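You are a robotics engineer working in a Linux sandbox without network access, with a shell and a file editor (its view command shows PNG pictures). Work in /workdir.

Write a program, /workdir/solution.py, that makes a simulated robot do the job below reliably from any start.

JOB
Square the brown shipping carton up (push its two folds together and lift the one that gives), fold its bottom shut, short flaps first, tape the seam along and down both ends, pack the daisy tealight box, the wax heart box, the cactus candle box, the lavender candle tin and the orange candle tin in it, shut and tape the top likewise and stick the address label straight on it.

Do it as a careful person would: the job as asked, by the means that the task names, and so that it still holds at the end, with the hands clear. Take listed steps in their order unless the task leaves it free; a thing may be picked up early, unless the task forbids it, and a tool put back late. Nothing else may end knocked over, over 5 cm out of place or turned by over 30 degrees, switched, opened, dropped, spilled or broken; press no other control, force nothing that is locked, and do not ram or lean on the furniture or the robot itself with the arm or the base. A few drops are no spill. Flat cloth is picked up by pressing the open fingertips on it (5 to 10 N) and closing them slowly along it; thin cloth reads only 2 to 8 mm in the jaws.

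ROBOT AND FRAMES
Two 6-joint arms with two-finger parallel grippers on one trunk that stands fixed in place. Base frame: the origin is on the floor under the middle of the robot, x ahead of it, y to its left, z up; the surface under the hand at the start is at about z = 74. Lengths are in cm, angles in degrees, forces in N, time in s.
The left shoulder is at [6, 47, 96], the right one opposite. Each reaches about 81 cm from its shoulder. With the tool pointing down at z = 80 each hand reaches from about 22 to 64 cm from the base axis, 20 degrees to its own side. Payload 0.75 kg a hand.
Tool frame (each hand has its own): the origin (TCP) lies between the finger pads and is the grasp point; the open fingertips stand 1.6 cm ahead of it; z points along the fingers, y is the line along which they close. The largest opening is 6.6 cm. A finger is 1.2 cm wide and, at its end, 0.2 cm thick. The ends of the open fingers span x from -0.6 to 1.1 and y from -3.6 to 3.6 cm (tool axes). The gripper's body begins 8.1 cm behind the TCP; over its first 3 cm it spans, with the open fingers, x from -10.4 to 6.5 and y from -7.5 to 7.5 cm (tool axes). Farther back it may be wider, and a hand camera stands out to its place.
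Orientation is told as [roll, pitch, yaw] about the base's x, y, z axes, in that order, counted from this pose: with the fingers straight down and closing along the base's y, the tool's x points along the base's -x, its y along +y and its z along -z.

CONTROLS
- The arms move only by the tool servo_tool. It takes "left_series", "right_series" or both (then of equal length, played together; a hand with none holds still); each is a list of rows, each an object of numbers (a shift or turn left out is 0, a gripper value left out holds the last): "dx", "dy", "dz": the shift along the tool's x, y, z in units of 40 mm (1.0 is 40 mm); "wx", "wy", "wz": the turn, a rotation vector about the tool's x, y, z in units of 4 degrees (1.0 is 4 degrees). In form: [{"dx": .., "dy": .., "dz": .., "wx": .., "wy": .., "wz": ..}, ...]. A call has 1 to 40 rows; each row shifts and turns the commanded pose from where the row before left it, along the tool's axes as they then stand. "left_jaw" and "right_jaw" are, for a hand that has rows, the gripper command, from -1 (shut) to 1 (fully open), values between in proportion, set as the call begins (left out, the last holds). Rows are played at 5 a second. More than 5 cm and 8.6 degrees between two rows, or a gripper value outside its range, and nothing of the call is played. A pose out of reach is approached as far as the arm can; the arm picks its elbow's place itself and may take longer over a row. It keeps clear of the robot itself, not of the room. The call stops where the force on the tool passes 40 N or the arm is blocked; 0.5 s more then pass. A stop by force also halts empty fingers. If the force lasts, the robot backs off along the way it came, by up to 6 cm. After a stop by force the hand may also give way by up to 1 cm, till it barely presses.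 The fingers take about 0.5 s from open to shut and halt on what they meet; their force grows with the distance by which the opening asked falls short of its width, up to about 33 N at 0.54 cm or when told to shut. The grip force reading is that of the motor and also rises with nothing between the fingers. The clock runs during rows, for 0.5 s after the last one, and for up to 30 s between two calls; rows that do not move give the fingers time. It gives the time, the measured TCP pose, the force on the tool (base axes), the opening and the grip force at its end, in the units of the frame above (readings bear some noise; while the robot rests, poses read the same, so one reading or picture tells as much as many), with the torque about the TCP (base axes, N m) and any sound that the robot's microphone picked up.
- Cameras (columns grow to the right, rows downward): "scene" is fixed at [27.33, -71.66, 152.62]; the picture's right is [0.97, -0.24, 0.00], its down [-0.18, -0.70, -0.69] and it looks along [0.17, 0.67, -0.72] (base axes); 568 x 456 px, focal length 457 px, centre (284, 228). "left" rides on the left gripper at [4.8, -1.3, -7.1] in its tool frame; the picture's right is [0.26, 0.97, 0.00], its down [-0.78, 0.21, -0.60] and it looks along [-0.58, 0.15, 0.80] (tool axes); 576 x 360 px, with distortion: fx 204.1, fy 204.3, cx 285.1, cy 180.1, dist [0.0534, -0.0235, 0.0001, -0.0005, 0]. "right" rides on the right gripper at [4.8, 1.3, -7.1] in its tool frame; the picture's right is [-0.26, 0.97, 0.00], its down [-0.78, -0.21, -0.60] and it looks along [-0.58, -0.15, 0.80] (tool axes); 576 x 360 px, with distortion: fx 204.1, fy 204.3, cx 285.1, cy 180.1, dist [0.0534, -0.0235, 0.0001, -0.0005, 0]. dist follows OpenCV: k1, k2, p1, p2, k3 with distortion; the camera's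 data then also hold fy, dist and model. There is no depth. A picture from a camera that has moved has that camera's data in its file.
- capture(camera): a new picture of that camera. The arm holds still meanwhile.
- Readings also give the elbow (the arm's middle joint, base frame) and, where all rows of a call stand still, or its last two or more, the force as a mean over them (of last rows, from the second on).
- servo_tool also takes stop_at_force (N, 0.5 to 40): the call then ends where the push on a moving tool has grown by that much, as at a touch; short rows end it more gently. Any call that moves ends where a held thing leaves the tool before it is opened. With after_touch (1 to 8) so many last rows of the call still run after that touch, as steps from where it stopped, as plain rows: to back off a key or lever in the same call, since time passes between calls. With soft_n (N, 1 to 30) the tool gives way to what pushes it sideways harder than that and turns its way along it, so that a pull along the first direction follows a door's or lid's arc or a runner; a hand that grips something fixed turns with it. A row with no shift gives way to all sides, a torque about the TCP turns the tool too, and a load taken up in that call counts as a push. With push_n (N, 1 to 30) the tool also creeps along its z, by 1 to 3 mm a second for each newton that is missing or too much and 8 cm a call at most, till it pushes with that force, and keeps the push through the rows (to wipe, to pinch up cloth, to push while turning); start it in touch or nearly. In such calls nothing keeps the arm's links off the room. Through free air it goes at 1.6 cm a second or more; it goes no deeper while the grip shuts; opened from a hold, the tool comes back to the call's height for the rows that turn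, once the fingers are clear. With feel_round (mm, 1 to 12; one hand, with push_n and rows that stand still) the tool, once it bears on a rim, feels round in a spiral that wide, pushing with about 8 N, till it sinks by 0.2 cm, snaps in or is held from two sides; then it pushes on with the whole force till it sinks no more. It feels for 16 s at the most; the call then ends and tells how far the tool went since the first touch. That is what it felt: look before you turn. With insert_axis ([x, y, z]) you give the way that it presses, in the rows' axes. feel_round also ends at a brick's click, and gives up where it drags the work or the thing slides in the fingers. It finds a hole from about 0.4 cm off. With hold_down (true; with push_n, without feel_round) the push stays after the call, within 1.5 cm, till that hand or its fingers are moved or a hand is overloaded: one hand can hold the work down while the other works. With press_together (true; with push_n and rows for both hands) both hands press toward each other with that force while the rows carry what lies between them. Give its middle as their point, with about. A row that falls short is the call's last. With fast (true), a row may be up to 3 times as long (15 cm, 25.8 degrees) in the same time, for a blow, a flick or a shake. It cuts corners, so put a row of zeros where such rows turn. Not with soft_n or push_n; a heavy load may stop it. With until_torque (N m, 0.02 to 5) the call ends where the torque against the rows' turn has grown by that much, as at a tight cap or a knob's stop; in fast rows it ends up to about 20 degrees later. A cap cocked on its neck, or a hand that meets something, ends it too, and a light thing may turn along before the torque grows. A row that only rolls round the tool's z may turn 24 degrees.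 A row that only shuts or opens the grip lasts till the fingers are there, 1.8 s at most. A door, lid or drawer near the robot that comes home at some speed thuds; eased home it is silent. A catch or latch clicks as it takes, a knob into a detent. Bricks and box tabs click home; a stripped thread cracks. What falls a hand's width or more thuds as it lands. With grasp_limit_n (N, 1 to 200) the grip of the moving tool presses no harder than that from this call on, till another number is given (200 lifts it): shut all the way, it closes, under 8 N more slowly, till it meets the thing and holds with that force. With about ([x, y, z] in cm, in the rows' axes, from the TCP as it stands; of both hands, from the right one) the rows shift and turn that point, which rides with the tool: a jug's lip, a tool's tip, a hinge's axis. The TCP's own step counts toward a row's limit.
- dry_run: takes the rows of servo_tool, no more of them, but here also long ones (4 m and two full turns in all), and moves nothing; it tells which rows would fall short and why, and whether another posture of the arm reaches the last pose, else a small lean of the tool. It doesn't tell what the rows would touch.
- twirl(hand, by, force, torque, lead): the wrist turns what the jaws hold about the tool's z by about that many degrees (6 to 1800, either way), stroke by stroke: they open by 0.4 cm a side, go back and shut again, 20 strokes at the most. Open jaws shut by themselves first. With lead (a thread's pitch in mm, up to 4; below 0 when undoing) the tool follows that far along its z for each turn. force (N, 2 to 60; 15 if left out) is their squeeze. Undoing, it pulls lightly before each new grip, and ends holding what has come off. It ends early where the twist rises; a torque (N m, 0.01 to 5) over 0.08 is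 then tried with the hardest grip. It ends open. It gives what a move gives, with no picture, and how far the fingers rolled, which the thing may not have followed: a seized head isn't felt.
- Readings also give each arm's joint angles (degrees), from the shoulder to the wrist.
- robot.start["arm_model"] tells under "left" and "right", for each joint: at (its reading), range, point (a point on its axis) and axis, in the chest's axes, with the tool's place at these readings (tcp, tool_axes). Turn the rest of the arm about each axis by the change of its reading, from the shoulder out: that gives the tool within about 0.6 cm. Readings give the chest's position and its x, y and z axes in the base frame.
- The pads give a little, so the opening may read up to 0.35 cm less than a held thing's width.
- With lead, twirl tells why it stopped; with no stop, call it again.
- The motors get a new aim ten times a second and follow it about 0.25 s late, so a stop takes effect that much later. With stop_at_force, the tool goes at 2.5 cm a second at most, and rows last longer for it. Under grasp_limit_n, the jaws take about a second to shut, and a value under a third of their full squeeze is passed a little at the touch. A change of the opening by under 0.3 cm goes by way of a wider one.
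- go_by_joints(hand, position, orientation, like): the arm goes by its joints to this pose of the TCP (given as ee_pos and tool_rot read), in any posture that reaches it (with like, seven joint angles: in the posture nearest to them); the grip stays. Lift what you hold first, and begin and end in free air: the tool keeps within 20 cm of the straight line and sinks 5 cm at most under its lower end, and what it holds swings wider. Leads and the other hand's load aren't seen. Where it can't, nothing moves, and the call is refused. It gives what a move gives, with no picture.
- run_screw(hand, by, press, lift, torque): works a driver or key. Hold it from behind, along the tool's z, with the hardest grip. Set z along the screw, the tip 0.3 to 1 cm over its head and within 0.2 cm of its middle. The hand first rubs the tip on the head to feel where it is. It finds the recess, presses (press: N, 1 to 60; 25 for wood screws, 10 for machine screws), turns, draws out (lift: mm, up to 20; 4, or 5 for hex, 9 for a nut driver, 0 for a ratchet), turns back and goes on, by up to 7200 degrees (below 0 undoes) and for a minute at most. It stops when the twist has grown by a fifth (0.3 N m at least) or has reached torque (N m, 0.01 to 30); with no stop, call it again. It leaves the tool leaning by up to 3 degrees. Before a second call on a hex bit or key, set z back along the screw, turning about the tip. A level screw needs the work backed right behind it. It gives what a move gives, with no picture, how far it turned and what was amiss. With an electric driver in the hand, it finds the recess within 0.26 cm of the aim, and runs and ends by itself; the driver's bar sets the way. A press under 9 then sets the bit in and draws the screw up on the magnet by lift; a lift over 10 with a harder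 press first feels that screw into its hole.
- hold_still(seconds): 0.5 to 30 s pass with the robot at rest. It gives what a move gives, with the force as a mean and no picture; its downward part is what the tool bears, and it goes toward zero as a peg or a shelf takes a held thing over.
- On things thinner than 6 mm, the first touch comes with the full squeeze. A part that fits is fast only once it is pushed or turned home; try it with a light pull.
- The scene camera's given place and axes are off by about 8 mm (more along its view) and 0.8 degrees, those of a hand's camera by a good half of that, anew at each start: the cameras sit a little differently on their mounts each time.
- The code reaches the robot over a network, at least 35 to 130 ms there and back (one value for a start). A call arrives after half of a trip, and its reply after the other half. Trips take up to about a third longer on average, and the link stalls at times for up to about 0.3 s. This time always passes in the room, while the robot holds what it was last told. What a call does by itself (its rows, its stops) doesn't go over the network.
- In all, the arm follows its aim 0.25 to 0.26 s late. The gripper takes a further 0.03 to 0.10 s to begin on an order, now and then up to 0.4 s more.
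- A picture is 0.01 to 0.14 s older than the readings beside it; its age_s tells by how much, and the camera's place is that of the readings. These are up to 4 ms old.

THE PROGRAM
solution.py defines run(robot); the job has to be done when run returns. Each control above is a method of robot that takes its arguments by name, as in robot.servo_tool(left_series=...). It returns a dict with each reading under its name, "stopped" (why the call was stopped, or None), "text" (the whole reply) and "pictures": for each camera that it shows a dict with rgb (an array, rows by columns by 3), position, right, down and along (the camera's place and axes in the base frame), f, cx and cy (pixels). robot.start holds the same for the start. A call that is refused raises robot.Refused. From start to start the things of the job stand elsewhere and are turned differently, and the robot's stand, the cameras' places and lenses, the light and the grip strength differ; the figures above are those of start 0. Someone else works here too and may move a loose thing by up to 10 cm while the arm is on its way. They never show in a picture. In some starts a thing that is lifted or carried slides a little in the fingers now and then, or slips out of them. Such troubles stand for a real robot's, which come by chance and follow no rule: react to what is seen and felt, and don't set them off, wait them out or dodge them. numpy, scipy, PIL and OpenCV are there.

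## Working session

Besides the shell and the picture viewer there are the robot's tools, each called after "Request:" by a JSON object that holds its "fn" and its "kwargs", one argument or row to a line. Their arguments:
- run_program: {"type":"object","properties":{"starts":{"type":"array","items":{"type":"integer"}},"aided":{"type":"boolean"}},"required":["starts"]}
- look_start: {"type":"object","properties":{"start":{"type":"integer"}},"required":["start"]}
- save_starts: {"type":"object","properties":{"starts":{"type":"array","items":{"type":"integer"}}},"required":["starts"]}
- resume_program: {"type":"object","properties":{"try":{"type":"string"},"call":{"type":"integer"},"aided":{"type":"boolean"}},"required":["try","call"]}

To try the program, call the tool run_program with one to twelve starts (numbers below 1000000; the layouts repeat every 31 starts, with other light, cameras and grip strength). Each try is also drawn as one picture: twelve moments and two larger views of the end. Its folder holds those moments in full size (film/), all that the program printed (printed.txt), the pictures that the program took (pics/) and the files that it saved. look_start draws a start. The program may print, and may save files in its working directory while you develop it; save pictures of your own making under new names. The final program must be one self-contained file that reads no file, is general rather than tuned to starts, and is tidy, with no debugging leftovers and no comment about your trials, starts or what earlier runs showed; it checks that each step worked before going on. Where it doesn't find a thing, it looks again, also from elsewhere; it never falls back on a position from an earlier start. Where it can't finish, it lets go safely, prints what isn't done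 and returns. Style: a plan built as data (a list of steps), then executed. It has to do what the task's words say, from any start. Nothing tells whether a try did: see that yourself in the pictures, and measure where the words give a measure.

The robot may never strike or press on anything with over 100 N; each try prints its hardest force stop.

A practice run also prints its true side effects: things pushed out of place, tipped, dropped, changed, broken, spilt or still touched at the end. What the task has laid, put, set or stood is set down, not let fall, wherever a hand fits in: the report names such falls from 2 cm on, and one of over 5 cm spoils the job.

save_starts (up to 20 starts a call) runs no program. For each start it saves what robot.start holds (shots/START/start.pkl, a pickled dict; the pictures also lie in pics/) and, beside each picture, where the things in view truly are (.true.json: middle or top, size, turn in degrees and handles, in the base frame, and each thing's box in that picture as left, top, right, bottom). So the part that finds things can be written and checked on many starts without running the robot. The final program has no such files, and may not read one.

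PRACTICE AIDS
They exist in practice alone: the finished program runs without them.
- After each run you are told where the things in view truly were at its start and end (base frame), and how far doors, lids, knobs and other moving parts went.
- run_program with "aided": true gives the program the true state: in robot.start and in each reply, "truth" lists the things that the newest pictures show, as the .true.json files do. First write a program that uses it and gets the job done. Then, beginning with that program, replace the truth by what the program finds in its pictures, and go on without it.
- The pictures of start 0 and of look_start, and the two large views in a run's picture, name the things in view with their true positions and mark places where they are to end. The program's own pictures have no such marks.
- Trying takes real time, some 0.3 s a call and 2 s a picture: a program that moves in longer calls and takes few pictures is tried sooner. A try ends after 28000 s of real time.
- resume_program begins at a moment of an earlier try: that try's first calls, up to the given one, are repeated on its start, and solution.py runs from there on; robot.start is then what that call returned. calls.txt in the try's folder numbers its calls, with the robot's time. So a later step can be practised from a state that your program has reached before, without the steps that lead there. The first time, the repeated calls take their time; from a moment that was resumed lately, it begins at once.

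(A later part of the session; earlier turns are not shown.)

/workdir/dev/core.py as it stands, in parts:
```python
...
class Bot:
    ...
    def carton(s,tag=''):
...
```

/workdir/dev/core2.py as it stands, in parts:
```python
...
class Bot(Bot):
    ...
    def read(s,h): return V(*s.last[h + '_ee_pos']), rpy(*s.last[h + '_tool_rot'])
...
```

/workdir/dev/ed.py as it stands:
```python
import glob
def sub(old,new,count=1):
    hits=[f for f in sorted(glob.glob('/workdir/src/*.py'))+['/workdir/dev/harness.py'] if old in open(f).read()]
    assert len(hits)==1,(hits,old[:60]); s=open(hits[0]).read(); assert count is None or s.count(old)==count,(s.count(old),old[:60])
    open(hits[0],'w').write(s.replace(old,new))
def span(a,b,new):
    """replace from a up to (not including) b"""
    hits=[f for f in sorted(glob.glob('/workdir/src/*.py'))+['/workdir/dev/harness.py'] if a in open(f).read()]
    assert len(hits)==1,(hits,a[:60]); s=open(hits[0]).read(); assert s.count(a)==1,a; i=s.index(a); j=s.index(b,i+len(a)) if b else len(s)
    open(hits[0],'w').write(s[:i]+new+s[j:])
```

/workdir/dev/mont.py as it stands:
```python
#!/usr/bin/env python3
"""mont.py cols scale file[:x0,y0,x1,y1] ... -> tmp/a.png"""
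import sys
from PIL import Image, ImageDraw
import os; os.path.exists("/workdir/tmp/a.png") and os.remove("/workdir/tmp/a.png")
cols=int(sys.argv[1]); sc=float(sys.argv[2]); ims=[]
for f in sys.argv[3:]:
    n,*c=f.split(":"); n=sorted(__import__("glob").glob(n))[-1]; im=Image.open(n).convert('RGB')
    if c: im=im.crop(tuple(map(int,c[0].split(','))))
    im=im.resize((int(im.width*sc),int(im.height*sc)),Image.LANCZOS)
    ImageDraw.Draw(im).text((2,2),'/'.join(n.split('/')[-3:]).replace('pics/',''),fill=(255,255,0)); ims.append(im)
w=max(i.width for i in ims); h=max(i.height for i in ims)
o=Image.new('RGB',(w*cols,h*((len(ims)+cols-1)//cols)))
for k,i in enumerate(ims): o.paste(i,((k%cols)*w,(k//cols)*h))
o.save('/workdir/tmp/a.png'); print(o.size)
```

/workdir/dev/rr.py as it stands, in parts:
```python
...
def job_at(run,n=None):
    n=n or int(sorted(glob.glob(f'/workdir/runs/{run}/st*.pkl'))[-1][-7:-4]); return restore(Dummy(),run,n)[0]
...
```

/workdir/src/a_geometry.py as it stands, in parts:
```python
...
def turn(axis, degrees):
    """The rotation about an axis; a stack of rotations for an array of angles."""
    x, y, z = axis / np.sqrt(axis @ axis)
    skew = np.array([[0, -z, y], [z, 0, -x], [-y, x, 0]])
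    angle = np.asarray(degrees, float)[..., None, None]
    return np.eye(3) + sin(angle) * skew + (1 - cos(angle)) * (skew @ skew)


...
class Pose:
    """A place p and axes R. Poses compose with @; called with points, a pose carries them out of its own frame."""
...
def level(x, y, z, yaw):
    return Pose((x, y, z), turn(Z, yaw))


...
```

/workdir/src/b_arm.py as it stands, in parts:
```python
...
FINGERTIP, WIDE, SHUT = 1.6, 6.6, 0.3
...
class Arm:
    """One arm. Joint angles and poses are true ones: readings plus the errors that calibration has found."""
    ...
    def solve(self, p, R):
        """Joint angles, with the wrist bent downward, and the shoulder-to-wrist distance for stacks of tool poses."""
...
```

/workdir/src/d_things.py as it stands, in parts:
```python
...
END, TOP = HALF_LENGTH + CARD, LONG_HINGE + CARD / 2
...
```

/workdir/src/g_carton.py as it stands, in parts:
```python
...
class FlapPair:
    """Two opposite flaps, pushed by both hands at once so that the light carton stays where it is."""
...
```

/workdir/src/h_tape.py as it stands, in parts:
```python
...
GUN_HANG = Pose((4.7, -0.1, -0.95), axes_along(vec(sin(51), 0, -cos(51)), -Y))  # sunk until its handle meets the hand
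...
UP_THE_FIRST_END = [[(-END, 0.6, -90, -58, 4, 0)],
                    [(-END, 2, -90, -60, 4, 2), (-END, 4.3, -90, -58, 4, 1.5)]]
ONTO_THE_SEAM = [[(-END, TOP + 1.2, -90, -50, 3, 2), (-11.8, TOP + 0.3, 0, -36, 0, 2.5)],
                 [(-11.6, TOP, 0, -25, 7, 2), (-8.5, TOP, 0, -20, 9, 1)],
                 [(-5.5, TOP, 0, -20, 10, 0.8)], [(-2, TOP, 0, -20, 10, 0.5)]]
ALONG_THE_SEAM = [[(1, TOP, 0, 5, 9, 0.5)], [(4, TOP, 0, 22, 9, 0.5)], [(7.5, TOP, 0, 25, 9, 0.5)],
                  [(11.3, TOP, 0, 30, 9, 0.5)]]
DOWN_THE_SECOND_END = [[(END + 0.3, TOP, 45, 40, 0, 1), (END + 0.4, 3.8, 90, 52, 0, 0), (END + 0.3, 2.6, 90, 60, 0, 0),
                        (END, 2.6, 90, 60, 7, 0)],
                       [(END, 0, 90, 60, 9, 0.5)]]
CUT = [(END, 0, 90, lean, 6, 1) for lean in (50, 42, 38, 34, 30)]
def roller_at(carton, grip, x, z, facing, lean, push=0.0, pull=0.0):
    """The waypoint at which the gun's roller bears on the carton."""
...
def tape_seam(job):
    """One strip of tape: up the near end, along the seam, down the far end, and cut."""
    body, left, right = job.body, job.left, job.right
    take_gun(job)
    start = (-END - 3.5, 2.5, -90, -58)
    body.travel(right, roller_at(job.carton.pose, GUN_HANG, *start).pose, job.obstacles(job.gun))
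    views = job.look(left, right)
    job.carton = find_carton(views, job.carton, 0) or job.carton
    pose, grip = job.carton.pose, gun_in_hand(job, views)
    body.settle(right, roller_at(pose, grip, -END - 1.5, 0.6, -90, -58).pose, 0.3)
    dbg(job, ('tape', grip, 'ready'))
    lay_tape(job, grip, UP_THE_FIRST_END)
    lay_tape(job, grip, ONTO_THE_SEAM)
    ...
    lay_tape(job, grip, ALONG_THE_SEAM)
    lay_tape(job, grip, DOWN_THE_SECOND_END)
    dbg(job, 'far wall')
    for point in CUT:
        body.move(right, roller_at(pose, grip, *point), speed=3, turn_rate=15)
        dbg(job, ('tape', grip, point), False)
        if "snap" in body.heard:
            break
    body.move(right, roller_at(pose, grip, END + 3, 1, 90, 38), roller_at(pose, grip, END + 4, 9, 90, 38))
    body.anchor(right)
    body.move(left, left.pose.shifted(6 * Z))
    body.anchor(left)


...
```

```bash
cd /workdir && python3 - <<'E'
exec(open('dev/ed.py').read())
sub('roller_at(pose, grip, END + 3, 1, 90, 38), roller_at(pose, grip, END + 4, 9, 90, 38))','roller_at(pose, grip, END + 2, 0.5, 90, 38), roller_at(pose, grip, END + 2, 8, 90, 20))')
E
cat > tmp/t1.py <<'E'
exec(open('/workdir/dev/rr.py').read())
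arm=Arm('right')
pts=[p for S in (UP_THE_FIRST_END,ONTO_THE_SEAM,ALONG_THE_SEAM,DOWN_THE_SECOND_END) for s in S for p in s]+CUT[:3]+[(-END - 3.5, 2.5, -90, -58),(END+2,.5,90,38),(END+2,8,90,20)]
for z in (87.6,79.2):
  for yaw in (120,130,140):
    print('z',z,'yaw',yaw)
    for y in (-13,-15,-18,-21):
        row=[]
        for x in (38,40,43,46,49):
            worst=[]
            for hang in (0,-8):
                g=GUN_HANG@Pose(R=turn(Y,hang))
                P=[roller_at(level(x,y,z,yaw),g,*p).pose for p in pts]
                q,s=arm.solve(np.array([p.p for p in P]),np.array([p.R for p in P]))
                worst.append((s.max(),s.argmax(),q[:,2].max(),q[:,4].min(),q[:,4].max(),q[:,1].min(),np.abs(q[:,3]).max()))
            w=np.array(worst); row.append(f"{w[:,0].max():.1f}@{w[w[:,0].argmax(),1]:.0f} q3<{w[:,2].max():.0f} q5 {w[:,3].min():.0f}-{w[:,4].max():.0f} q4 {w[:,6].max():.0f}")
        print(y,' | '.join(row))
E
python3 tmp/t1.py
```

```text
z 87.6 yaw 120
-13 66.2@15 q3<104 q5 39-109 q4 78 | 66.3@15 q3<100 q5 40-108 q4 77 | 66.5@15 q3<94 q5 42-105 q4 77 | 66.9@15 q3<88 q5 44-103 q4 76 | 67.4@15 q3<80 q5 46-100 q4 74
-15 64.3@15 q3<106 q5 41-109 q4 76 | 64.4@15 q3<102 q5 42-108 q4 76 | 64.6@15 q3<96 q5 43-105 q4 75 | 64.9@15 q3<89 q5 45-103 q4 75 | 65.4@15 q3<82 q5 47-100 q4 74
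-18 61.4@15 q3<108 q5 43-109 q4 74 | 61.4@15 q3<104 q5 44-108 q4 74 | 61.7@15 q3<98 q5 45-105 q4 74 | 62.0@15 q3<91 q5 46-102 q4 73 | 62.6@15 q3<84 q5 46-100 q4 73
-21 58.4@15 q3<109 q5 46-104 q4 72 | 58.5@15 q3<105 q5 45-102 q4 72 | 58.8@15 q3<99 q5 44-100 q4 72 | 59.2@15 q3<93 q5 44-98 q4 72 | 61.7@21 q3<87 q5 45-100 q4 72
z 87.6 yaw 130
-13 60.7@15 q3<98 q5 45-105 q4 73 | 60.6@15 q3<93 q5 45-103 q4 73 | 60.7@21 q3<87 q5 45-100 q4 72 | 63.6@21 q3<81 q5 46-98 q4 72 | 66.6@21 q3<75 q5 47-98 q4 72
-15 58.7@15 q3<99 q5 44-100 q4 72 | 58.7@15 q3<95 q5 44-98 q4 72 | 61.1@21 q3<90 q5 44-101 q4 72 | 64.0@21 q3<84 q5 45-100 q4 72 | 66.9@21 q3<78 q5 46-99 q4 73
-18 57.0@21 q3<101 q5 44-97 q4 71 | 58.9@21 q3<99 q5 43-98 q4 72 | 61.7@21 q3<94 q5 43-103 q4 73 | 64.6@21 q3<89 q5 44-102 q4 73 | 67.5@21 q3<84 q5 45-102 q4 74
-21 57.8@21 q3<105 q5 43-100 q4 71 | 59.7@21 q3<102 q5 43-102 q4 72 | 62.5@21 q3<98 q5 43-106 q4 73 | 65.4@21 q3<94 q5 44-105 q4 74 | 68.2@21 q3<90 q5 45-104 q4 75
z 87.6 yaw 140
-13 62.4@21 q3<95 q5 43-104 q4 73 | 64.4@21 q3<92 q5 43-104 q4 74 | 67.3@21 q3<89 q5 45-103 q4 75 | 70.3@21 q3<85 q5 46-103 q4 76 | 73.2@21 q3<84 q5 45-103 q4 77
-15 62.6@21 q3<98 q5 43-106 q4 73 | 64.6@21 q3<96 q5 43-105 q4 74 | 67.5@21 q3<93 q5 44-105 q4 75 | 70.5@21 q3<91 q5 44-104 q4 77 | 73.4@21 q3<89 q5 43-104 q4 78
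-18 63.0@21 q3<103 q5 43-108 q4 74 | 65.0@21 q3<101 q5 43-108 q4 75 | 67.9@21 q3<100 q5 43-107 q4 76 | 70.8@21 q3<98 q5 42-107 q4 78 | 73.8@21 q3<97 q5 41-106 q4 80
-21 63.6@21 q3<108 q5 44-110 q4 74 | 65.5@21 q3<107 q5 44-110 q4 75 | 68.4@21 q3<107 q5 42-109 q4 77 | 71.3@21 q3<105 q5 40-109 q4 79 | 74.3@21 q3<104 q5 40-108 q4 81
z 79.2 yaw 120
-13 65.0@15 q3<116 q5 25-107 q4 82 | 65.0@15 q3<113 q5 27-105 q4 81 | 65.2@15 q3<107 q5 29-103 q4 80 | 65.6@15 q3<100 q5 31-100 q4 79 | 66.1@15 q3<93 q5 34-98 q4 77
-15 63.0@15 q3<118 q5 27-107 q4 80 | 63.0@15 q3<114 q5 29-105 q4 79 | 63.3@15 q3<108 q5 30-102 q4 78 | 63.6@15 q3<102 q5 33-100 q4 77 | 64.1@15 q3<94 q5 33-97 q4 76
-18 60.0@15 q3<120 q5 31-103 q4 77 | 60.1@15 q3<116 q5 32-102 q4 77 | 60.3@15 q3<110 q5 31-100 q4 76 | 60.7@15 q3<104 q5 31-100 q4 75 | 61.2@15 q3<97 q5 31-97 q4 74
-21 57.0@15 q3<121 q5 31-99 q4 74 | 57.1@15 q3<118 q5 30-97 q4 74 | 57.3@15 q3<111 q5 29-95 q4 74 | 58.1@21 q3<106 q5 29-92 q4 74 | 61.0@21 q3<101 q5 29-96 q4 73
z 79.2 yaw 130
-13 59.3@15 q3<110 q5 30-97 q4 75 | 59.2@15 q3<106 q5 30-95 q4 75 | 60.0@21 q3<100 q5 30-92 q4 74 | 62.9@21 q3<95 q5 30-95 q4 73 | 65.9@21 q3<89 q5 32-95 q4 74
-15 57.3@15 q3<111 q5 29-94 q4 74 | 57.4@21 q3<108 q5 29-93 q4 73 | 60.3@21 q3<104 q5 29-95 q4 73 | 63.3@21 q3<98 q5 29-97 q4 74 | 66.2@21 q3<92 q5 31-96 q4 75
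-18 56.2@21 q3<115 q5 28-92 q4 72 | 58.1@21 q3<113 q5 27-93 q4 73 | 61.0@21 q3<108 q5 27-100 q4 74 | 63.9@21 q3<103 q5 28-99 q4 76 | 66.8@21 q3<97 q5 30-99 q4 77
-21 57.0@21 q3<119 q5 27-95 q4 72 | 58.9@21 q3<116 q5 27-97 q4 73 | 61.8@21 q3<111 q5 27-102 q4 75 | 64.7@21 q3<107 q5 28-102 q4 77 | 67.6@21 q3<103 q5 29-101 q4 79
z 79.2 yaw 140
-13 61.7@21 q3<108 q5 27-101 q4 75 | 63.7@21 q3<105 q5 28-101 q4 76 | 66.7@21 q3<102 q5 29-100 q4 78 | 69.6@21 q3<98 q5 31-100 q4 80 | 72.6@21 q3<94 q5 31-100 q4 81
-15 61.9@21 q3<111 q5 27-102 q4 75 | 63.9@21 q3<109 q5 27-102 q4 77 | 66.8@21 q3<106 q5 29-102 q4 79 | 69.8@21 q3<102 q5 30-102 q4 81 | 72.8@21 q3<98 q5 30-101 q4 83
-18 62.3@21 q3<116 q5 27-105 q4 76 | 64.3@21 q3<114 q5 28-105 q4 78 | 67.2@21 q3<111 q5 29-104 q4 80 | 70.2@21 q3<107 q5 28-104 q4 82 | 73.2@21 q3<104 q5 27-104 q4 85
-21 62.9@21 q3<121 q5 28-107 q4 76 | 64.8@21 q3<119 q5 29-107 q4 78 | 67.8@21 q3<116 q5 28-106 q4 81 | 70.7@21 q3<113 q5 26-106 q4 84 | 73.7@21 q3<112 q5 25-106 q4 87
```

```bash
cd /workdir && ls shots/0 shots/0/pics; cat tmp/vt.py | head -40; cat > tmp/t2.py <<'E'
exec(open('/workdir/dev/rr.py').read())
arm=Arm('right')
pts=[p for S in (UP_THE_FIRST_END,ONTO_THE_SEAM,ALONG_THE_SEAM,DOWN_THE_SECOND_END) for s in S for p in s]+CUT[:3]+[(-END - 2.5, 2, -90, -55),(END+2,.5,90,38),(END+2,8,90,20)]
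for y in (-14,-15,-16,-17,-18,-19,-20,-22):
    row=[]
    for x in (34,36,38,40,42,44):
        best=[]
        for yaw in range(112,145):
            P=[roller_at(level(x,y,87.6,yaw),GUN_HANG,*p).pose for p in pts]
            q,s=arm.solve(np.array([p.p for p in P]),np.array([p.R for p in P]))
            best.append((s.max(),yaw))
        ok=[b[1] for b in best if b[0]<59.7]
        row.append(f"{min(best)[0]:.1f}@{min(best)[1]} ({min(ok,default=0)}-{max(ok,default=0)}) L{np.hypot(x-6,y-47):.0f}")
    print(y,' | '.join(row))
E
python3 tmp/t2.py
```

```text
shots/0:
pics
start.pkl

shots/0/pics:
000_left.json
000_left.png
000_left.true.json
000_right.json
000_right.png
000_right.true.json
000_scene.json
000_scene.png
000_scene.true.json
import sys,glob; sys.dont_write_bytecode=True
import pickle,json,time
for f in sorted(glob.glob('/workdir/src/[a-e]*.py')): exec(compile(open(f).read(),f,'exec'))
np.set_printoptions(precision=2,suppress=True,linewidth=200)
LOG=[]
def log(*a): LOG.append(a)
def shot(s):
    st=pickle.load(open(f'/workdir/shots/{s}/start.pkl','rb'))
    D={t['name']:t for c in('scene','left','right') for t in (lambda T:T if isinstance(T,list) else T['things'])(json.load(open(f'/workdir/shots/{s}/pics/000_{c}.true.json')))}
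    return st,D,[View(Eye(c,None if c=='scene' else Arm(c)),st['pictures'][c],st) for c in('scene','left','right')]
def recs(d):
    out={}; f=open(d+'/rec.pkl','rb'); last={}
    try:
        while 1:
            n,c,r=pickle.load(f); last={**last,**r}; out[n]=last
    except EOFError: return out
def cal(s):
    d=f'/workdir/runs/011_start{s}'; R=recs(d); E={c[0]:Eye(c,None if c=='scene' else Arm(c)) for c in('scene','left','right')}
    V=[View(E[f[-5]],dict(json.load(open(f[:-3]+'json')),rgb=cv2.imread(f)[...,::-1]),R[int(f[-9:-6])]) for f in sorted(glob.glob(d+'/c*_?.png'))]
    return E,V,{t['name']:t for n in R for t in R[n]['truth']}
FLAT=Carton(Pose(R=turn(X,-90)),88)
def draw(v,parts,sc=1,crop=True,size=300):
    hsv=cv2.merge([v.hue,v.saturation,v.value]); im=np.clip(cv2.cvtColor(hsv,cv2.COLOR_HSV2BGR)*215,0,255)
    m=np.dstack([v.hidden*120.,v.share_of(parts[0][1])*255,v.share_of(parts[0][1])*255]); P=np.concatenate([v.project(marks_on(b)) for b,_ in parts])
    P=np.clip(P,0,im.shape[1::-1]); c=(P.min(0)+P.max(0))/2; k=size/((P.max(0)-P.min(0)).max()*1.2+20); A=np.c_[np.eye(2)*k,size/2-c*k]
    im,m=[cv2.warpAffine(np.uint8(i),A,(size,size)) for i in(im,m)]
    for b,p in parts:
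        o=Outline(v,b,p,.6)
        for q in v.project(marks_on(b)): cv2.circle(im,tuple(np.int32(np.clip(q*k+A[:,2],-9,9999)).tolist()),0,(255,0,0),-1)
        for q in o.edges: cv2.circle(m,tuple(np.int32(q*k+A[:,2]).tolist()),1,(0,0,255),-1)
    return np.hstack([im,m])
def sheet(ims,cols=3):
    ims=ims+[ims[0]*0]*(-len(ims)%cols); cv2.imwrite('/workdir/tmp/a.png',np.vstack([np.hstack(ims[i:i+cols]) for i in range(0,len(ims),cols)]))
def tflat(D):
    t=D['brown shipping carton inside'] if 'brown shipping carton' not in D and 0 else D.get('brown shipping carton')
    if t: return level(*t['centre'],t['yaw']+180)@Pose((-8.6,0,0))
    t=D.get('brown shipping carton back wall')
    return None
def calibrated(s):
    E,V,D=cal(s); z,p,yaw=pickle.load(open(f'/workdir/tmp/cal{s}.pkl','rb'))
-14 56.0@138 (131-144) L67 | 56.7@136 (131-140) L68 | 57.4@134 (131-137) L69 | 58.4@132 (130-134) L70 | 59.4@131 (130-131) L71 | 60.3@129 (0-0) L72
-15 55.5@137 (129-143) L68 | 56.2@135 (129-140) L69 | 57.0@133 (129-137) L70 | 58.1@131 (129-134) L71 | 58.9@130 (129-131) L72 | 59.9@128 (0-0) L73
-16 55.1@136 (128-143) L69 | 55.8@134 (127-140) L70 | 56.6@132 (127-137) L71 | 57.7@130 (127-134) L72 | 58.4@129 (127-130) L73 | 59.6@127 (127-128) L74
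-17 54.7@135 (126-143) L70 | 55.4@133 (125-140) L71 | 56.2@131 (125-136) L72 | 57.3@129 (125-133) L72 | 58.0@128 (125-130) L73 | 59.2@126 (126-127) L74
-18 54.3@134 (124-143) L71 | 55.0@132 (124-140) L72 | 55.8@130 (124-136) L72 | 56.9@128 (124-133) L73 | 57.6@127 (124-130) L74 | 58.8@125 (124-127) L75
-19 53.9@133 (122-143) L72 | 54.6@131 (122-139) L72 | 55.4@129 (122-136) L73 | 56.5@127 (122-133) L74 | 57.2@126 (122-129) L75 | 58.5@124 (122-126) L76
-20 53.6@132 (120-142) L73 | 54.3@130 (120-139) L73 | 55.0@128 (120-136) L74 | 56.1@126 (120-132) L75 | 56.9@125 (120-129) L76 | 58.1@123 (121-126) L77
-22 52.9@129 (116-142) L74 | 53.8@128 (116-138) L75 | 54.4@126 (116-135) L76 | 55.3@124 (117-131) L77 | 56.3@123 (117-128) L78 | 57.3@121 (117-125) L79
```

```bash
cd /workdir && ls dev tmp | head -120 | tr '\n' ' '; echo; cat dev/mock2.py 2>/dev/null | head -60; grep -l "class M" dev/* tmp/*.py 2>/dev/null
```

```text
dev: b cal1.py cal2.py cal3.py camu.py core.py core2.py e1.py e10.py e11.py e12.py e13.py e2.py e3.py e4.py e5.py e6.py e7.py e8.py e9.py ed.py gunrec.py harness.py harness_old.py last lg lib0.py mk mock.py mock2.py mont.py rr.py steps.py x1.py x2.py x3.py x4.py  tmp: a.png b.png cal.pkl cal11.pkl cal25.pkl col.py fr.py g1.py k.py k2.py k3.py lag.py lag2.py lay.py m.py mock off t.py t1.py t2.py t3.py t4.py t5.py t6.py t7.py t8.py tab.py top.py vt.py 
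import sys,os,numpy as np
os.makedirs('/workdir/tmp/mock',exist_ok=True); os.chdir('/workdir/tmp/mock'); os.system('rm -f *')
sys.path.insert(0,'/workdir'); sys.dont_write_bytecode=True
import solution as S
class M:
    is_mock=1; start={}
    def servo_tool(s,**k):
        r=dict(s.b.reading,text='heard: rip',stopped=None); r['clock']=round(r['clock']+.7+max([len(v) for v in k.values() if isinstance(v,list)]+[0])/5,1)
        for a in s.b.arms: r[a.name+'_joint angles']=np.insert(a.q-a.zero_error,2,0)
        return r
    hold_still=servo_tool
S.run(M()); os.system('cut -c1-200 log.txt | tail -%s'%os.environ.get('N',8))
dev/mock.py
dev/mock2.py
```

```bash
cd /workdir
python3 - <<'E'
exec(open('/workdir/dev/ed.py').read())
sub('start = (-END - 3.5, 2.5, -90, -58)','start = (-END - 2.5, 2, -90, -55)')
E
dev/b STOP_ON_TROUBLE=1 UNTIL=12 "RESUME='053_start0',116"
```

```text
(no output)
```

Request:
{"fn": "resume_program", "kwargs": {
  "try": "053_start0",
  "call": 116,
  "aided": true
}}

```text
start 0: the program ran to its end; ended at 529 s after 115 calls; force stops 0; side effects: none; picture: runs/057_start0/film.png
truly, at the start (base frame, cm): brown shipping carton middle [44.3, -13.3, 74.2], turned -73.0 degrees; daisy tealight box middle [44.3, 22.4, 75.2], turned -118.0 degrees; brown shipping carton inside top [40.0, -14.6, 82.8], turned -73.0 degrees; wax heart box middle [33.8, 15.2, 75.3], turned 15.0 degrees; cactus candle box middle [48.7, 12.1, 76.0], turned 119.0 degrees; lavender candle tin middle [31.0, 5.6, 75.9], turned 174.0 degrees; orange candle tin middle [59.4, 23.6, 75.9], turned -81.0 degrees; address label middle [58.9, 12.2, 81.5], turned -92.0 degrees; brown shipping carton left bottom flap middle [34.6, -12.6, 74.9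], turned to 0.0 degrees (shut 90.0, open 0.0); brown shipping carton front bottom flap middle [35.3, -16.1, 74.2], turned to 0.0 degrees (shut 90.0, open 0.0); brown shipping carton left wall middle [43.2, -10.0, 74.9], turned to 2.0 degrees (shut 90.0, open 0.0); label feeder middle [61.5, 12.1, 77.7], turned -92.0 degrees; brown shipping carton left top flap middle [51.8, -7.3, 74.9], turned to 0.0 degrees (shut 90.0, open 0.0); brown shipping carton front top flap middle [53.2, -10.5, 74.2], turned to 0.0 degrees (shut 90.0, open 0.0); brown shipping carton back bottom flap middle [40.4, -32.3, 75.2], turned to 0.0 degrees (shut 90.0, open 0.0); brown shipping carton back wall middle [49.3, -29.5, 75.2], turned to 178.0 degrees (shut 90.0, open 0.0)
truly, at the end (base frame, cm): brown shipping carton middle [48.5, -18.7, 79.2], turned -75.0 degrees; daisy tealight box middle [52.1, 22.6, 75.2], turned -119.0 degrees; brown shipping carton inside top [40.2, -21.0, 74.8], turned -75.0 degrees; wax heart box middle [33.8, 15.2, 75.3], turned 15.0 degrees; cactus candle box middle [48.7, 12.1, 76.0], turned 119.0 degrees; lavender candle tin middle [31.0, 5.6, 75.9], turned 174.0 degrees; orange candle tin middle [59.4, 23.6, 75.9], turned -81.0 degrees; address label middle [58.9, 12.2, 81.5], turned -92.0 degrees; label feeder middle [61.5, 12.1, 77.7], turned -92.0 degrees; brown shipping carton back top flap middle [31.4, -23.5, 88.6], turned to -5.6 degrees (shut 90.0, open 0.0); brown shipping carton left top flap middle [36.9, -9.3, 88.2], turned to 0.8 degrees (shut 90.0, open 0.0); brown shipping carton left wall middle [36.9, -9.3, 79.2], turned to 89.8 degrees (shut 90.0, open 0.0); brown shipping carton back wall middle [31.8, -23.4, 79.2], turned to 90.2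 degrees (shut 90.0, open 0.0); brown shipping carton right top flap middle [43.4, -32.7, 88.2], turned to 1.3 degrees (shut 90.0, open 0.0); brown shipping carton left bottom flap middle [38.1, -13.4, 74.6], turned to 89.9 degrees (shut 90.0, open 0.0); care cards box middle [82.8, 19.0, 77.0], turned -92.0 degrees
truly, parts that move: brown shipping carton left bottom flap turns from 90 (shut) to 0 (open) degrees: 0 at the start, 0 to 90.2 on the way, 89.9 at the end; brown shipping carton front bottom flap turns from 90 (shut) to 0 (open) degrees: 0 at the start, 0 to 90.3 on the way, 90.1 at the end; brown shipping carton left wall turns from 90 (shut) to 0 (open) degrees: 2 at the start, 2 to 89.8 on the way, 89.8 at the end; brown shipping carton left top flap turns from 90 (shut) to 0 (open) degrees: 0 at the start, 0 to 7.3 on the way, 0.8 at the end; brown shipping carton front top flap turns from 90 (shut) to 0 (open) degrees: 0 at the start, -85.6 to 2.2 on the way, -48.4 at the end; brown shipping carton back bottom flap turns from 90 (shut) to 0 (open) degrees: 0 at the start, 0 to 90.3 on the way, 90.1 at the end; brown shipping carton back wall turns from 90 (shut) to 0 (open) degrees: 178 at the start, 90.2 to 178 on the way, 90.2 at the end; brown shipping carton right bottom flap turns from 90 (shut) to 0 (open) degrees: 90 at the start, 89.9 to 90 on the way, 89.9 at the end
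Could not pack the daisy tealight box: the hand has missed the daisy tealight box.
```

```bash
cd /workdir && dev/lg
```

```text
#### runs/057_start0
 find tape g [44.8 -54.3] 9 [0.12 0.07 0.48] 0.95 0.97
 carton 0 [40.4 -15] 130 0 [90 90 89 90] 0.08 0.84
 in hand [-0.58 -0.1 -0.49 -0.3 -1.38 -0.15] [0.09 0.08 0.17 0.84 1 0.76] 0.78
#133 tape ready est [-15 -0.2 0.8] -58 true [-14.9 0 0.8] -58 rips 0 d=[-0 0.2 0] dyaw=-0
#134 tape [-12.4 0.6 -90 -58 4 0] est [-13.5 -0.5 1.7] -58 true [-13.6 -0.1 1.3] -57 rips 1 
#135 tape [-12.4 4.3 -90 -58 4 1.5] est [-12.7 -0.3 6.6] -60 true [-12.7 -0.1 6.1] -58 rips 1 
#136 tape [-11.8 5.5 0 -36 0 2.5] est [-11 -0.3 7.9] -37 true [-11.4 -0 7.3] -36 rips 0 
#137 tape [-8.5 5.2 0 -20 9 1] est [-9 -0.1 6.6] -19 true [-8.8 0.3 6.5] -19 rips 1 
#138 tape [-5.5 5.2 0 -20 10 0.8] est [-6.1 -0 6.5] -18 true [-6 0.2 6.5] -19 rips 1 
#139 tape [-2 5.2 0 -20 10 0.5] est [-2.8 -0.1 6.5] -18 true [-2.4 0.3 6.5] -19 rips 1 
 beside 1.7 35.0
#146 tape [1 5.2 0 5 9 0.5] est [0.9 0.4 6.6] 5 true [1.3 1 6.4] 4 rips 2 
#147 tape [4 5.2 0 22 9 0.5] est [3.8 -0.2 6.4] 22 true [3.5 0.5 6.5] 23 rips 1 
#148 tape [7.5 5.2 0 25 9 0.5] est [7.3 -0.3 6.5] 25 true [7 0.4 6.4] 26 rips 1 
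#149 tape [11.3 5.2 0 30 9 0.5] est [11.3 -0.4 6.4] 30 true [11 0.4 6.4] 31 rips 2 
#150 tape [12.4 2.6 90 60 7 0] est [12.5 -0.3 3.4] 62 true [13.6 0.3 1.9] 56 rips 1 
#151 tape [12.4 0 90 60 9 0.5] est [12.3 -0.4 1.2] 63 true [13.6 0.4 -0.6] 56 rips 1 
#152 far wall d=[-0 0.2 0] dyaw=0 tilt 90 lW 90 rW 90 B:90,90,90,90 T:0,?,?,? lag [-0.3 -0.4 0.1] [0.6 -0.3 0.5]
#153 tape [12.4 0 90 50 6 1] est [12 -0.3 1] 52 true [13.6 0.3 -0.4] 45 rips 0 
#154 tape [12.4 0 90 42 6 1] est [12.1 -0.3 1] 45 true [13.9 0.5 -0.2] 38 rips 0 SNAP 
 state d=[-0 0.1 0] dyaw=0 tilt 90 lW 90 rW 90 B:90,90,90,90 T:0,?,?,?
== mark 156 t=363.6 cpu=3 next 7: put the tape gun back
 find tape g [45.6 -54.2] 9 [0.08 0.05 0.34] 0.95 1.0
 state d=[-0 0.1 0] dyaw=0 tilt 90 lW 90 rW 90 B:90,90,90,90 T:0,?,?,?
== mark 163 t=381.9 cpu=4 next 8: check the bottom's tape
 carton 0 [40.4 -14.9] 131 0 [90 90 89 89] 0.05 0.85
 tape on seam 3 1.0 0.0
 tape on near end 1 0.0 1.0
 tape on far end 1 0.67 0.33
 state d=[-0.1 0.2 0] dyaw=-1 tilt 90 lW 90 rW 90 B:90,90,90,90 T:0,?,?,?
== mark 170 t=398.2 cpu=5 next 9: turn the carton upright
 carry [40 -21] [1.0, -0.0, 1.3, 1.5, 0.7, 1.2] 1.5
 carton 0 [40.4 -14.9] 130 0 [90 90 89 89] 0.06 0.84
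#178 held d=[0.1 0.3 0.2] dyaw=0 tilt 90 lW 90 rW 90 B:90,90,90,90 T:0,0,?,? lag [0.1 0.1 -0.2] [-0 0.2 0.3]
#180 down d=[0.1 0.2 -0.2] dyaw=0 tilt 90 lW 90 rW 90 B:90,90,90,90 T:0,1,?,? lag [-0 0.1 -0.2] [0.1 0.2 0.4]
 carton 0 [39.8 -20.8] 105 0 [1 1 2 1] 0.06 0.92
 state d=[-0.2 0 -0] dyaw=0 tilt 90 lW 90 rW 90 B:90,90,?,? T:0,1,1,-0
== mark 187 t=439.9 cpu=9 next 10: open the top wide
 splay -0.7
 carton 0 [39.9 -20.7] 104 0 [7 1 -0 1] 0.09 0.87
#195 splayed d=[3.4 6.7 -0] dyaw=-31 tilt 90 rW 90 B:?,90,90,90 T:1,3,-86,-6 lag [0.5 0.4 0.3] [0.1 0.2 0.7]
 carton 0 [36.1 -18.1] 95 0 [-5 5 -50 -55] 0.17 0.2
 carton 15 [32.3 -14.6] 76 0 [1 1 -52 -50] 0.06 0.86
 carry [40 -21] [1.5, 1.5, -0.6] 1.5
 carton 0 [32.2 -14.7] 76 0 [1 1 -52 -49] 0.06 0.81
#210 held d=[-0.2 -0.2 -0] dyaw=0 tilt 90 lW 90 rW 90 B:90,90,90,90 T:1,1,?,? lag [-0.2 -0.1 -0.3] [0.1 0.1 0.1]
#212 down d=[0.1 -0.2 -0] dyaw=0 tilt 90 lW 90 rW 90 B:90,90,90,? T:1,1,?,-6 lag [-0.1 0.1 -0.3] [-0.2 0.2 -0.1]
 carton 0 [40.2 -20.8] 106 0 [2 1 -50 -46] 0.05 0.79
 state d=[-0.2 0.1 -0] dyaw=-1 tilt 90 lW 90 rW 90 B:90,?,?,? T:1,1,-48,-6
== mark 219 t=506.1 cpu=15 next 11: pack the daisy tealight box
 find daisy [44.3 22.6] 62 [0.07 0.07 1.28] 1.0 1.0
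#227 down daisy l 0 in tool [4 7 1.4] in carton [38.6 -23.2 -4] yaw -45 tilt 0 w 6.57 lag [-0.1 0.1 -0.3] d=[-0.2 0.1 -0] dyaw=-1
#231 !!TROUBLE the hand has missed the daisy tealight box ['pack', 'hand_over', 'pick_up'] d=[-0.2 0.1 -0] dyaw=-1 tilt 90 lW 90 B:90,?,?,? T:1,1,?,-6
wall 271 cpu 15
```

```bash
cd /workdir/runs/057_start0 && ls c*.png | tr '\n' ' ' && cd /workdir && python3 dev/mont.py 3 1 runs/057_start0/c168_s.png runs/057_start0/c169_l.png runs/057_start0/c170_r.png runs/057_start0/c191_s.png runs/057_start0/c193_r.png runs/057_start0/c195_s.png
```

```text
c119_r.png c127_s.png c128_l.png c129_r.png c133_s.png c152_s.png c162_s.png c163_r.png c168_s.png c169_l.png c170_r.png c174_s.png c175_l.png c176_r.png c178_s.png c180_s.png c185_s.png c186_l.png c187_r.png c190_s.png c191_l.png c192_r.png c195_s.png c201_s.png c202_l.png c203_r.png c206_s.png c207_l.png c208_r.png c210_s.png c212_s.png c217_s.png c218_l.png c219_r.png c223_l.png c231_s.png Traceback (most recent call last):
  File "/workdir/dev/mont.py", line 8, in <module>
    n,*c=f.split(":"); n=sorted(__import__("glob").glob(n))[-1]; im=Image.open(n).convert('RGB')
                         ~~~~~~~~~~~~~~~~~~~~~~~~~~~~~~~~~~^^^^
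IndexError: list index out of range
```

View /workdir/tmp/a.png

```text
The path /workdir/tmp/a.png does not exist. Please provide a valid path.
```

```bash
cd /workdir && r=runs/057_start0; python3 dev/mont.py 3 1 $r/c168_s.png $r/c169_l.png $r/c170_r.png $r/c190_s.png $r/c192_r.png $r/c195_s.png
```

```text
(1728, 912)
```

View /workdir/tmp/a.png

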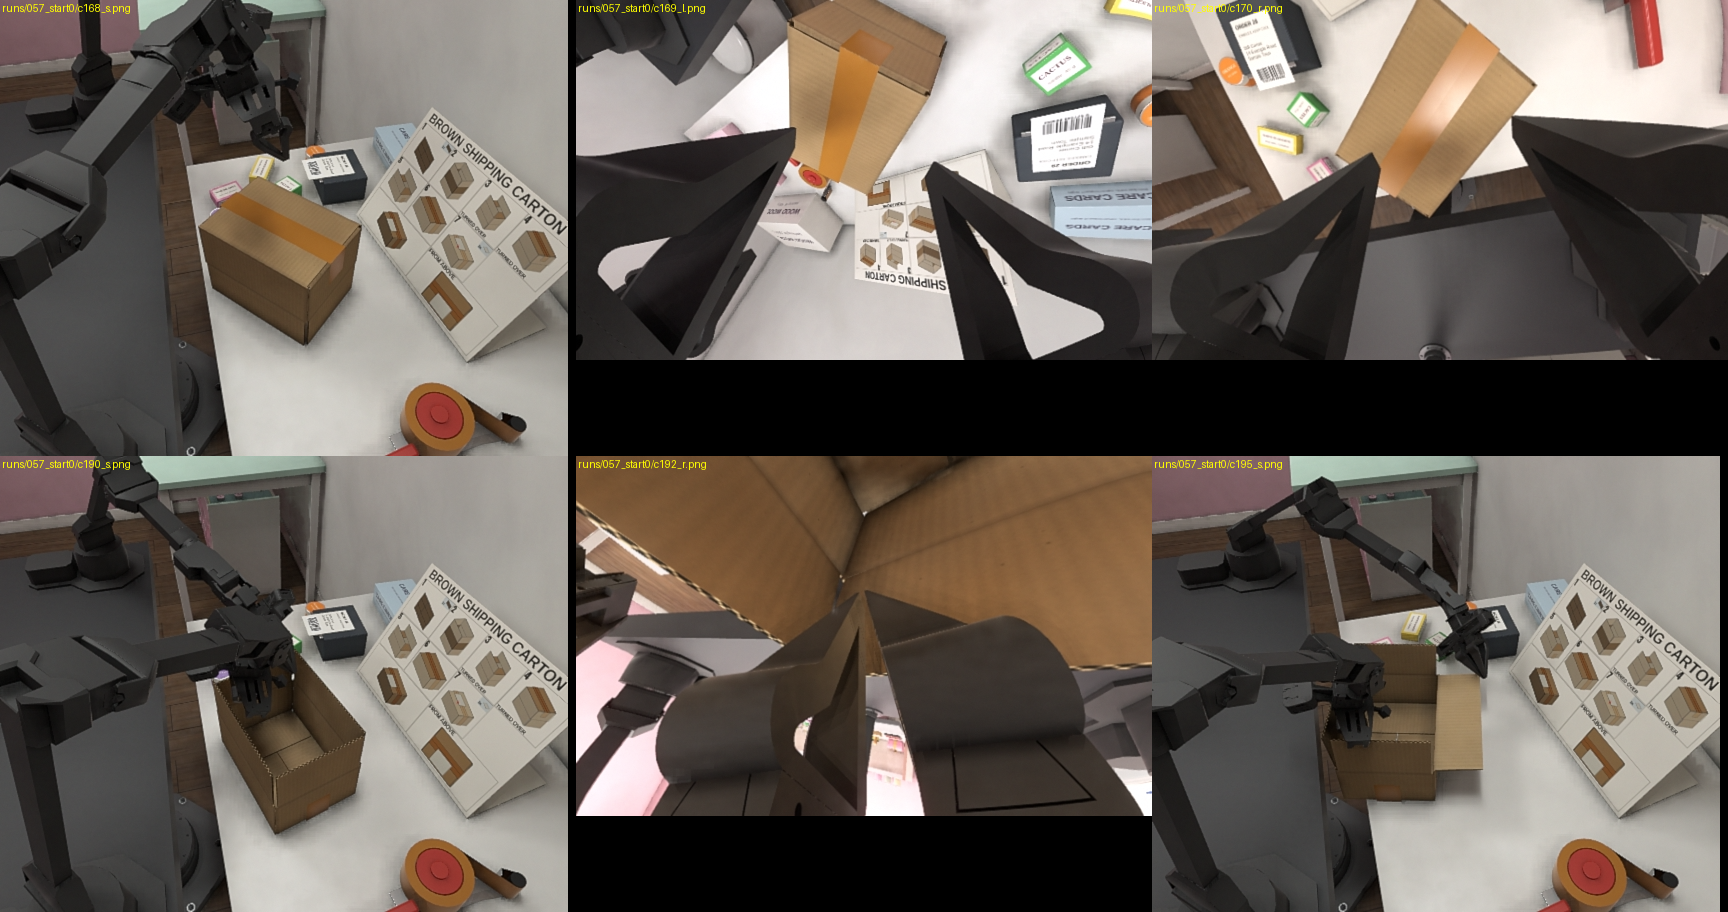

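```bash
cd /workdir && cat dev/x4.py | cut -c1-240; cat > tmp/t3.py <<'E'
exec(open('/workdir/dev/rr.py').read())
job=job_at('057_start0',187)
course = [(angle, 6.2) for angle in (0, -30, -60, -90)]
for along in (7,4,2,0):
  for op in (SHUT,WIDE):
    for arm,flap in ((job.left,3),(job.right,2)):
        pair = FlapPair(job, {arm: (flap, op)}, course, along=along)
        P=job.carton.pose
        print(along,op,arm.name,round(pair.ease,1),*[f"z{(a[:,2]@P.R).round(1)}y{(a[:,1]@P.R).round(1)}" for a in pair.attitudes[arm][::3]])
E
python3 tmp/t3.py
```

```text
class J:
    def __init__(s,b): s.body=b
    def obstacles(s,without=''):
        g=s.body.robot.T['red tape gun']
        return tclutter(s.body,[without])+[Block(level(*g['centre'],g['yaw']),vec(*g['size'])/2)]+(s.carton.panels() if without!='carton' else [])
7 0.3 left -0.7 z[-0.8 -0.3 -0.6]y[ 0.5  0.4 -0.8] z[-0.9 -0.  -0.5]y[ 0.4  0.5 -0.8]
7 0.3 right 0.1 z[ 0.4  0.2 -0.9]y[-0.9  0.3 -0.3] z[ 0.2  0.2 -1. ]y[-0.9  0.3 -0.2]
7 6.6 left -5.9 z[ 0.  -1.  -0.3]y[-1. -0.  0.] z[ 0.  -0.9 -0.4]y[-1. -0. -0.]
7 6.6 right -0.2 z[ 0.   0.2 -1. ]y[-1. -0.  0.] z[ 0.   0.2 -1. ]y[-1. -0.  0.]
4 0.3 left -0.8 z[-0.7 -0.2 -0.7]y[ 0.6  0.4 -0.7] z[-0.9 -0.1 -0.4]y[ 0.3  0.5 -0.8]
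4 0.3 right 0.1 z[ 0.4  0.2 -0.9]y[-0.9  0.3 -0.3] z[ 0.2  0.2 -1. ]y[-0.9  0.3 -0.2]
4 6.6 left -7.9 z[ 0.  -1.  -0.3]y[-1. -0.  0.] z[ 0.  -0.9 -0.4]y[-1. -0. -0.]
4 6.6 right -0.2 z[ 0.   0.2 -1. ]y[-1. -0.  0.] z[ 0.   0.2 -1. ]y[-1. -0.  0.]
2 0.3 left -1.0 z[-0.9 -0.2 -0.4]y[ 0.5 -0.4 -0.8] z[-0.9 -0.2 -0.4]y[ 0.4 -0.1 -0.9]
2 0.3 right 0.1 z[ 0.4  0.2 -0.9]y[-0.9  0.3 -0.3] z[ 0.2  0.2 -1. ]y[-0.9  0.3 -0.2]
2 6.6 left -9.3 z[ 0.  -1.  -0.3]y[-1. -0.  0.] z[ 0.  -0.9 -0.4]y[-1. -0. -0.]
2 6.6 right -0.2 z[ 0.   0.2 -1. ]y[-1. -0.  0.] z[ 0.   0.2 -1. ]y[-1. -0.  0.]
0 0.3 left -1.5 z[-0.9 -0.2 -0.4]y[ 0.4 -0.9 -0.2] z[-0.9 -0.3 -0.3]y[ 0.3 -1.   0.1]
0 0.3 right 0.0 z[ 0.1  0.2 -1. ]y[-1.   0.3  0. ] z[ 0.1  0.2 -1. ]y[-1.   0.3  0. ]
0 6.6 left -10.7 z[ 0.  -1.  -0.3]y[-1. -0.  0.] z[ 0.  -0.9 -0.4]y[-1. -0. -0.]
0 6.6 right -0.2 z[ 0.   0.2 -1. ]y[-1. -0.  0.] z[ 0.   0.1 -1. ]y[-1. -0. -0.]
```

```bash
cd /workdir && tail -32 runs/046_start11/solution.py | cut -c1-220; cat runs/046_start11/log.txt | cut -c1-200 | head -30
```

```text
    if P.R[1,0]<0: P=level(*t['centre'],t['yaw'])
    return level(s[0],s[1],t['centre'][2],P.yaw) if b.robot.T['inside']['n']>=t['n'] else Pose(P(0,-8.675*(1 if t['centre'][2]>84 else -1),0),P.R)
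def tstate(b,tag=''):
    T={k:t for k,t in b.robot.T.items() if t['n']==b.robot.n}; o=f'#{b.robot.n} {tag}'
    if 'carton' in T: t=T['carton']; o+=f" box {tbox(b).p.round(1)} {t['yaw']} tilt {t['tilt']}"
    o+=''.join(f" {k[0]}W {T[k]['now']}" for k in('left wall','right wall') if k in T)
    log(o+''.join(f" {k[0]}{e[0].upper()} {T[f'{k} {e} flap']['now']:.0f}" for e in('bottom','top') for k in('left','right','front','back') if f'{k} {e} flap' in T))
def tclutter(b,skip=()):
    return [Block(level(*t['centre'],t['yaw']),vec(*t['size'])/2) for k,t in b.robot.T.items() if k.endswith(('box','tin','feeder','label')) and k not in skip]+[Block(Pose((0,0,70)),(20,70,13.3))]
def tgun(b,guess):
    if b.robot.mock: return guess
    t=b.robot.T['red tape gun']; c=vec(*t['centre']); h=vec(*t['handles'][0]); f=lambda x:from_rotvec(x)@guess.R
    x=least_squares(lambda x:np.r_[(f(x)@vec(9.33,0,1.78)-(c-h))/.05,(np.degrees(np.arccos(-f(x)[2,1]))-t['tilt'])/.4*(t['tilt']>5),x*.05,(x@guess.R[:,0])*.7],np.zeros(3)).x
    return Pose(h,f(x))
def run(robot):
    t0=time.time()
    try: main(robot)
    except Exception as e: log('ABORT',repr(e),[(f.name,f.line[:60]) for f in traceback.extract_tb(e.__traceback__)[1:5]])
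    log('wall',round(time.time()-t0),'cpu',round(time.process_time()))
class J:
    def __init__(s,b): s.body=b
    def obstacles(s,without=''):
        g=s.body.robot.T['red tape gun']
        return tclutter(s.body,[without])+[Block(level(*g['centre'],g['yaw']),vec(*g['size'])/2)]+(s.carton.panels() if without!='carton' else [])
def main(robot):
    b=restore(robot,'045_start11',139); j=b.j; j.carton=Carton(tbox(b),0,STRAIGHT,CLOSED); L,R=b.arms
    for k,(hs,al) in enumerate((([{L:(2,SHUT),R:(3,SHUT)},{L:(3,SHUT),R:(2,SHUT)}],(0,4,7)),([{L:(0,SHUT),R:(1,SHUT)}],(0,)))):
        P=[FlapPair(j,h,[(a,6.5) for a in(0,-30,-60,-90)],x) for h in hs for x in al]; log([round(p.ease,2) for p in P]); p=max(P,key=lambda p:p.ease)
        p.approach(1.5); show(b); log(b.clearance(R,R.q[None],[],SHUT)); cap(b,'scene')
        for a in(0,-30,-60): p.push([a,a-15,a-30],speed=4); tstate(b,a-30)
        show(b); cap(b,'scene'); b.robot.hold_still(seconds=4); tstate(b)
        b.stroke({a:[a.pose.shifted(9*Z)] for a in b.arms}); cap(b,'scene'); tstate(b); j.carton=p.carton_at(-50); mark(b)
[np.float64(-1.09), np.float64(-0.74), np.float64(-0.78), np.float64(-1.98), np.float64(0.5), np.float64(0.95)]
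#142  | l tip=[ 46.  -10.6  91.3] e=[ 0.  -0.1 -0.1] F=[-6  5  4] q=[50 49 49 19 42 87] | r tip=[ 33.3 -13.6  91. ] e=[0. 0. 0.] F=[-7 -9 -2] q=[  54   27   79   -7   84 -125]
[2.]
#144 -30 box [ 40.6 -19.1  79.2] -74.0 tilt 90 lW 90.2 rW 90.2 rB 90 fB 90 bB 90 lT -1 rT -0 fT -28 bT -19
#145 -60 box [ 40.6 -19.1  79.2] -74.0 tilt 90 lW 90.2 fB 90 bB 90 lT -2 rT -0 fT -62 bT -47
#146 -90 box [ 40.5 -18.9  79.2] -75.0 tilt 90 lW 90.2 rB 90 fB 90 bB 90 lT -2 fT -92 bT -90
#146  | l tip=[53.7 -8.5 84.8] e=[-0.6 -0.5  0.1] F=[-14   8   8] q=[40 61 48 64 33 41] | r tip=[ 24.6 -16.1  84.6] e=[ 0.  -0.1  0.1] F=[2 0 8] q=[  61   20  103   -6   67 -116]
#148  box [ 40.5 -18.9  79.2] -75.0 tilt 90 lW 90.2 fB 90 bB 90 lT -2 fT -92 bT -91
#150  box [ 40.4 -18.9  79.2] -75.0 tilt 90 lW 90.2 fB 90 bB 90 lT -1 rT -0 fT -52 bT -52
== mark 150  t=340.9
[np.float64(1.2)]
#152  | l tip=[40.8 -8.2 92.5] e=[-0.1 -0.   0. ] F=[10 -2 17] q=[50 36 75 45 30 34] | r tip=[ 43.9 -28.6  90.2] e=[0. 0. 0.] F=[-11  -6   0] q=[ 29  37  66  -6 101  74]
[12.53]
#154 -30 box [ 37.3 -21.6  79.2] -72.0 tilt 90 lW 90.2 rW 90.2 rB 90 fB 90 lT -42 rT -14 fT -52 bT -52
#155 -60 box [ 37.2 -22.   79.2] -72.0 tilt 90 lW 90.2 rW 90.2 rB 90 fB 90 lT -80 rT -44 fT -52
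#156 -90 box [ 37.3 -22.1  79.8] -72.0 tilt 90 lW 90.2 rW 90.2 rB 90 fB 90 lT -46 rT -84 fT -52
#156  | l tip=[34.6 -0.3 81.8] e=[-2.   0.4 -2.4] F=[ 1 -2  4] q=[48 33 90 40 34 34] | r tip=[ 46.7 -37.4  84.6] e=[ 0.3 -0.3  0.4] F=[3 0 8] q=[ 19  38  76 -10  88  67]
#158  box [ 37.3 -22.   79.8] -72.0 tilt 90 lW 90.2 rW 90.2 rB 90 fB 90 lT -46 rT -85 fT -52
#160  box [ 37.9 -23.2  79.2] -73.0 tilt 90 lW 90.2 rW 90.2 rB 90 lT -46 rT -48 fT -52 bT -52
== mark 160  t=370.6
wall 76 cpu 19
```

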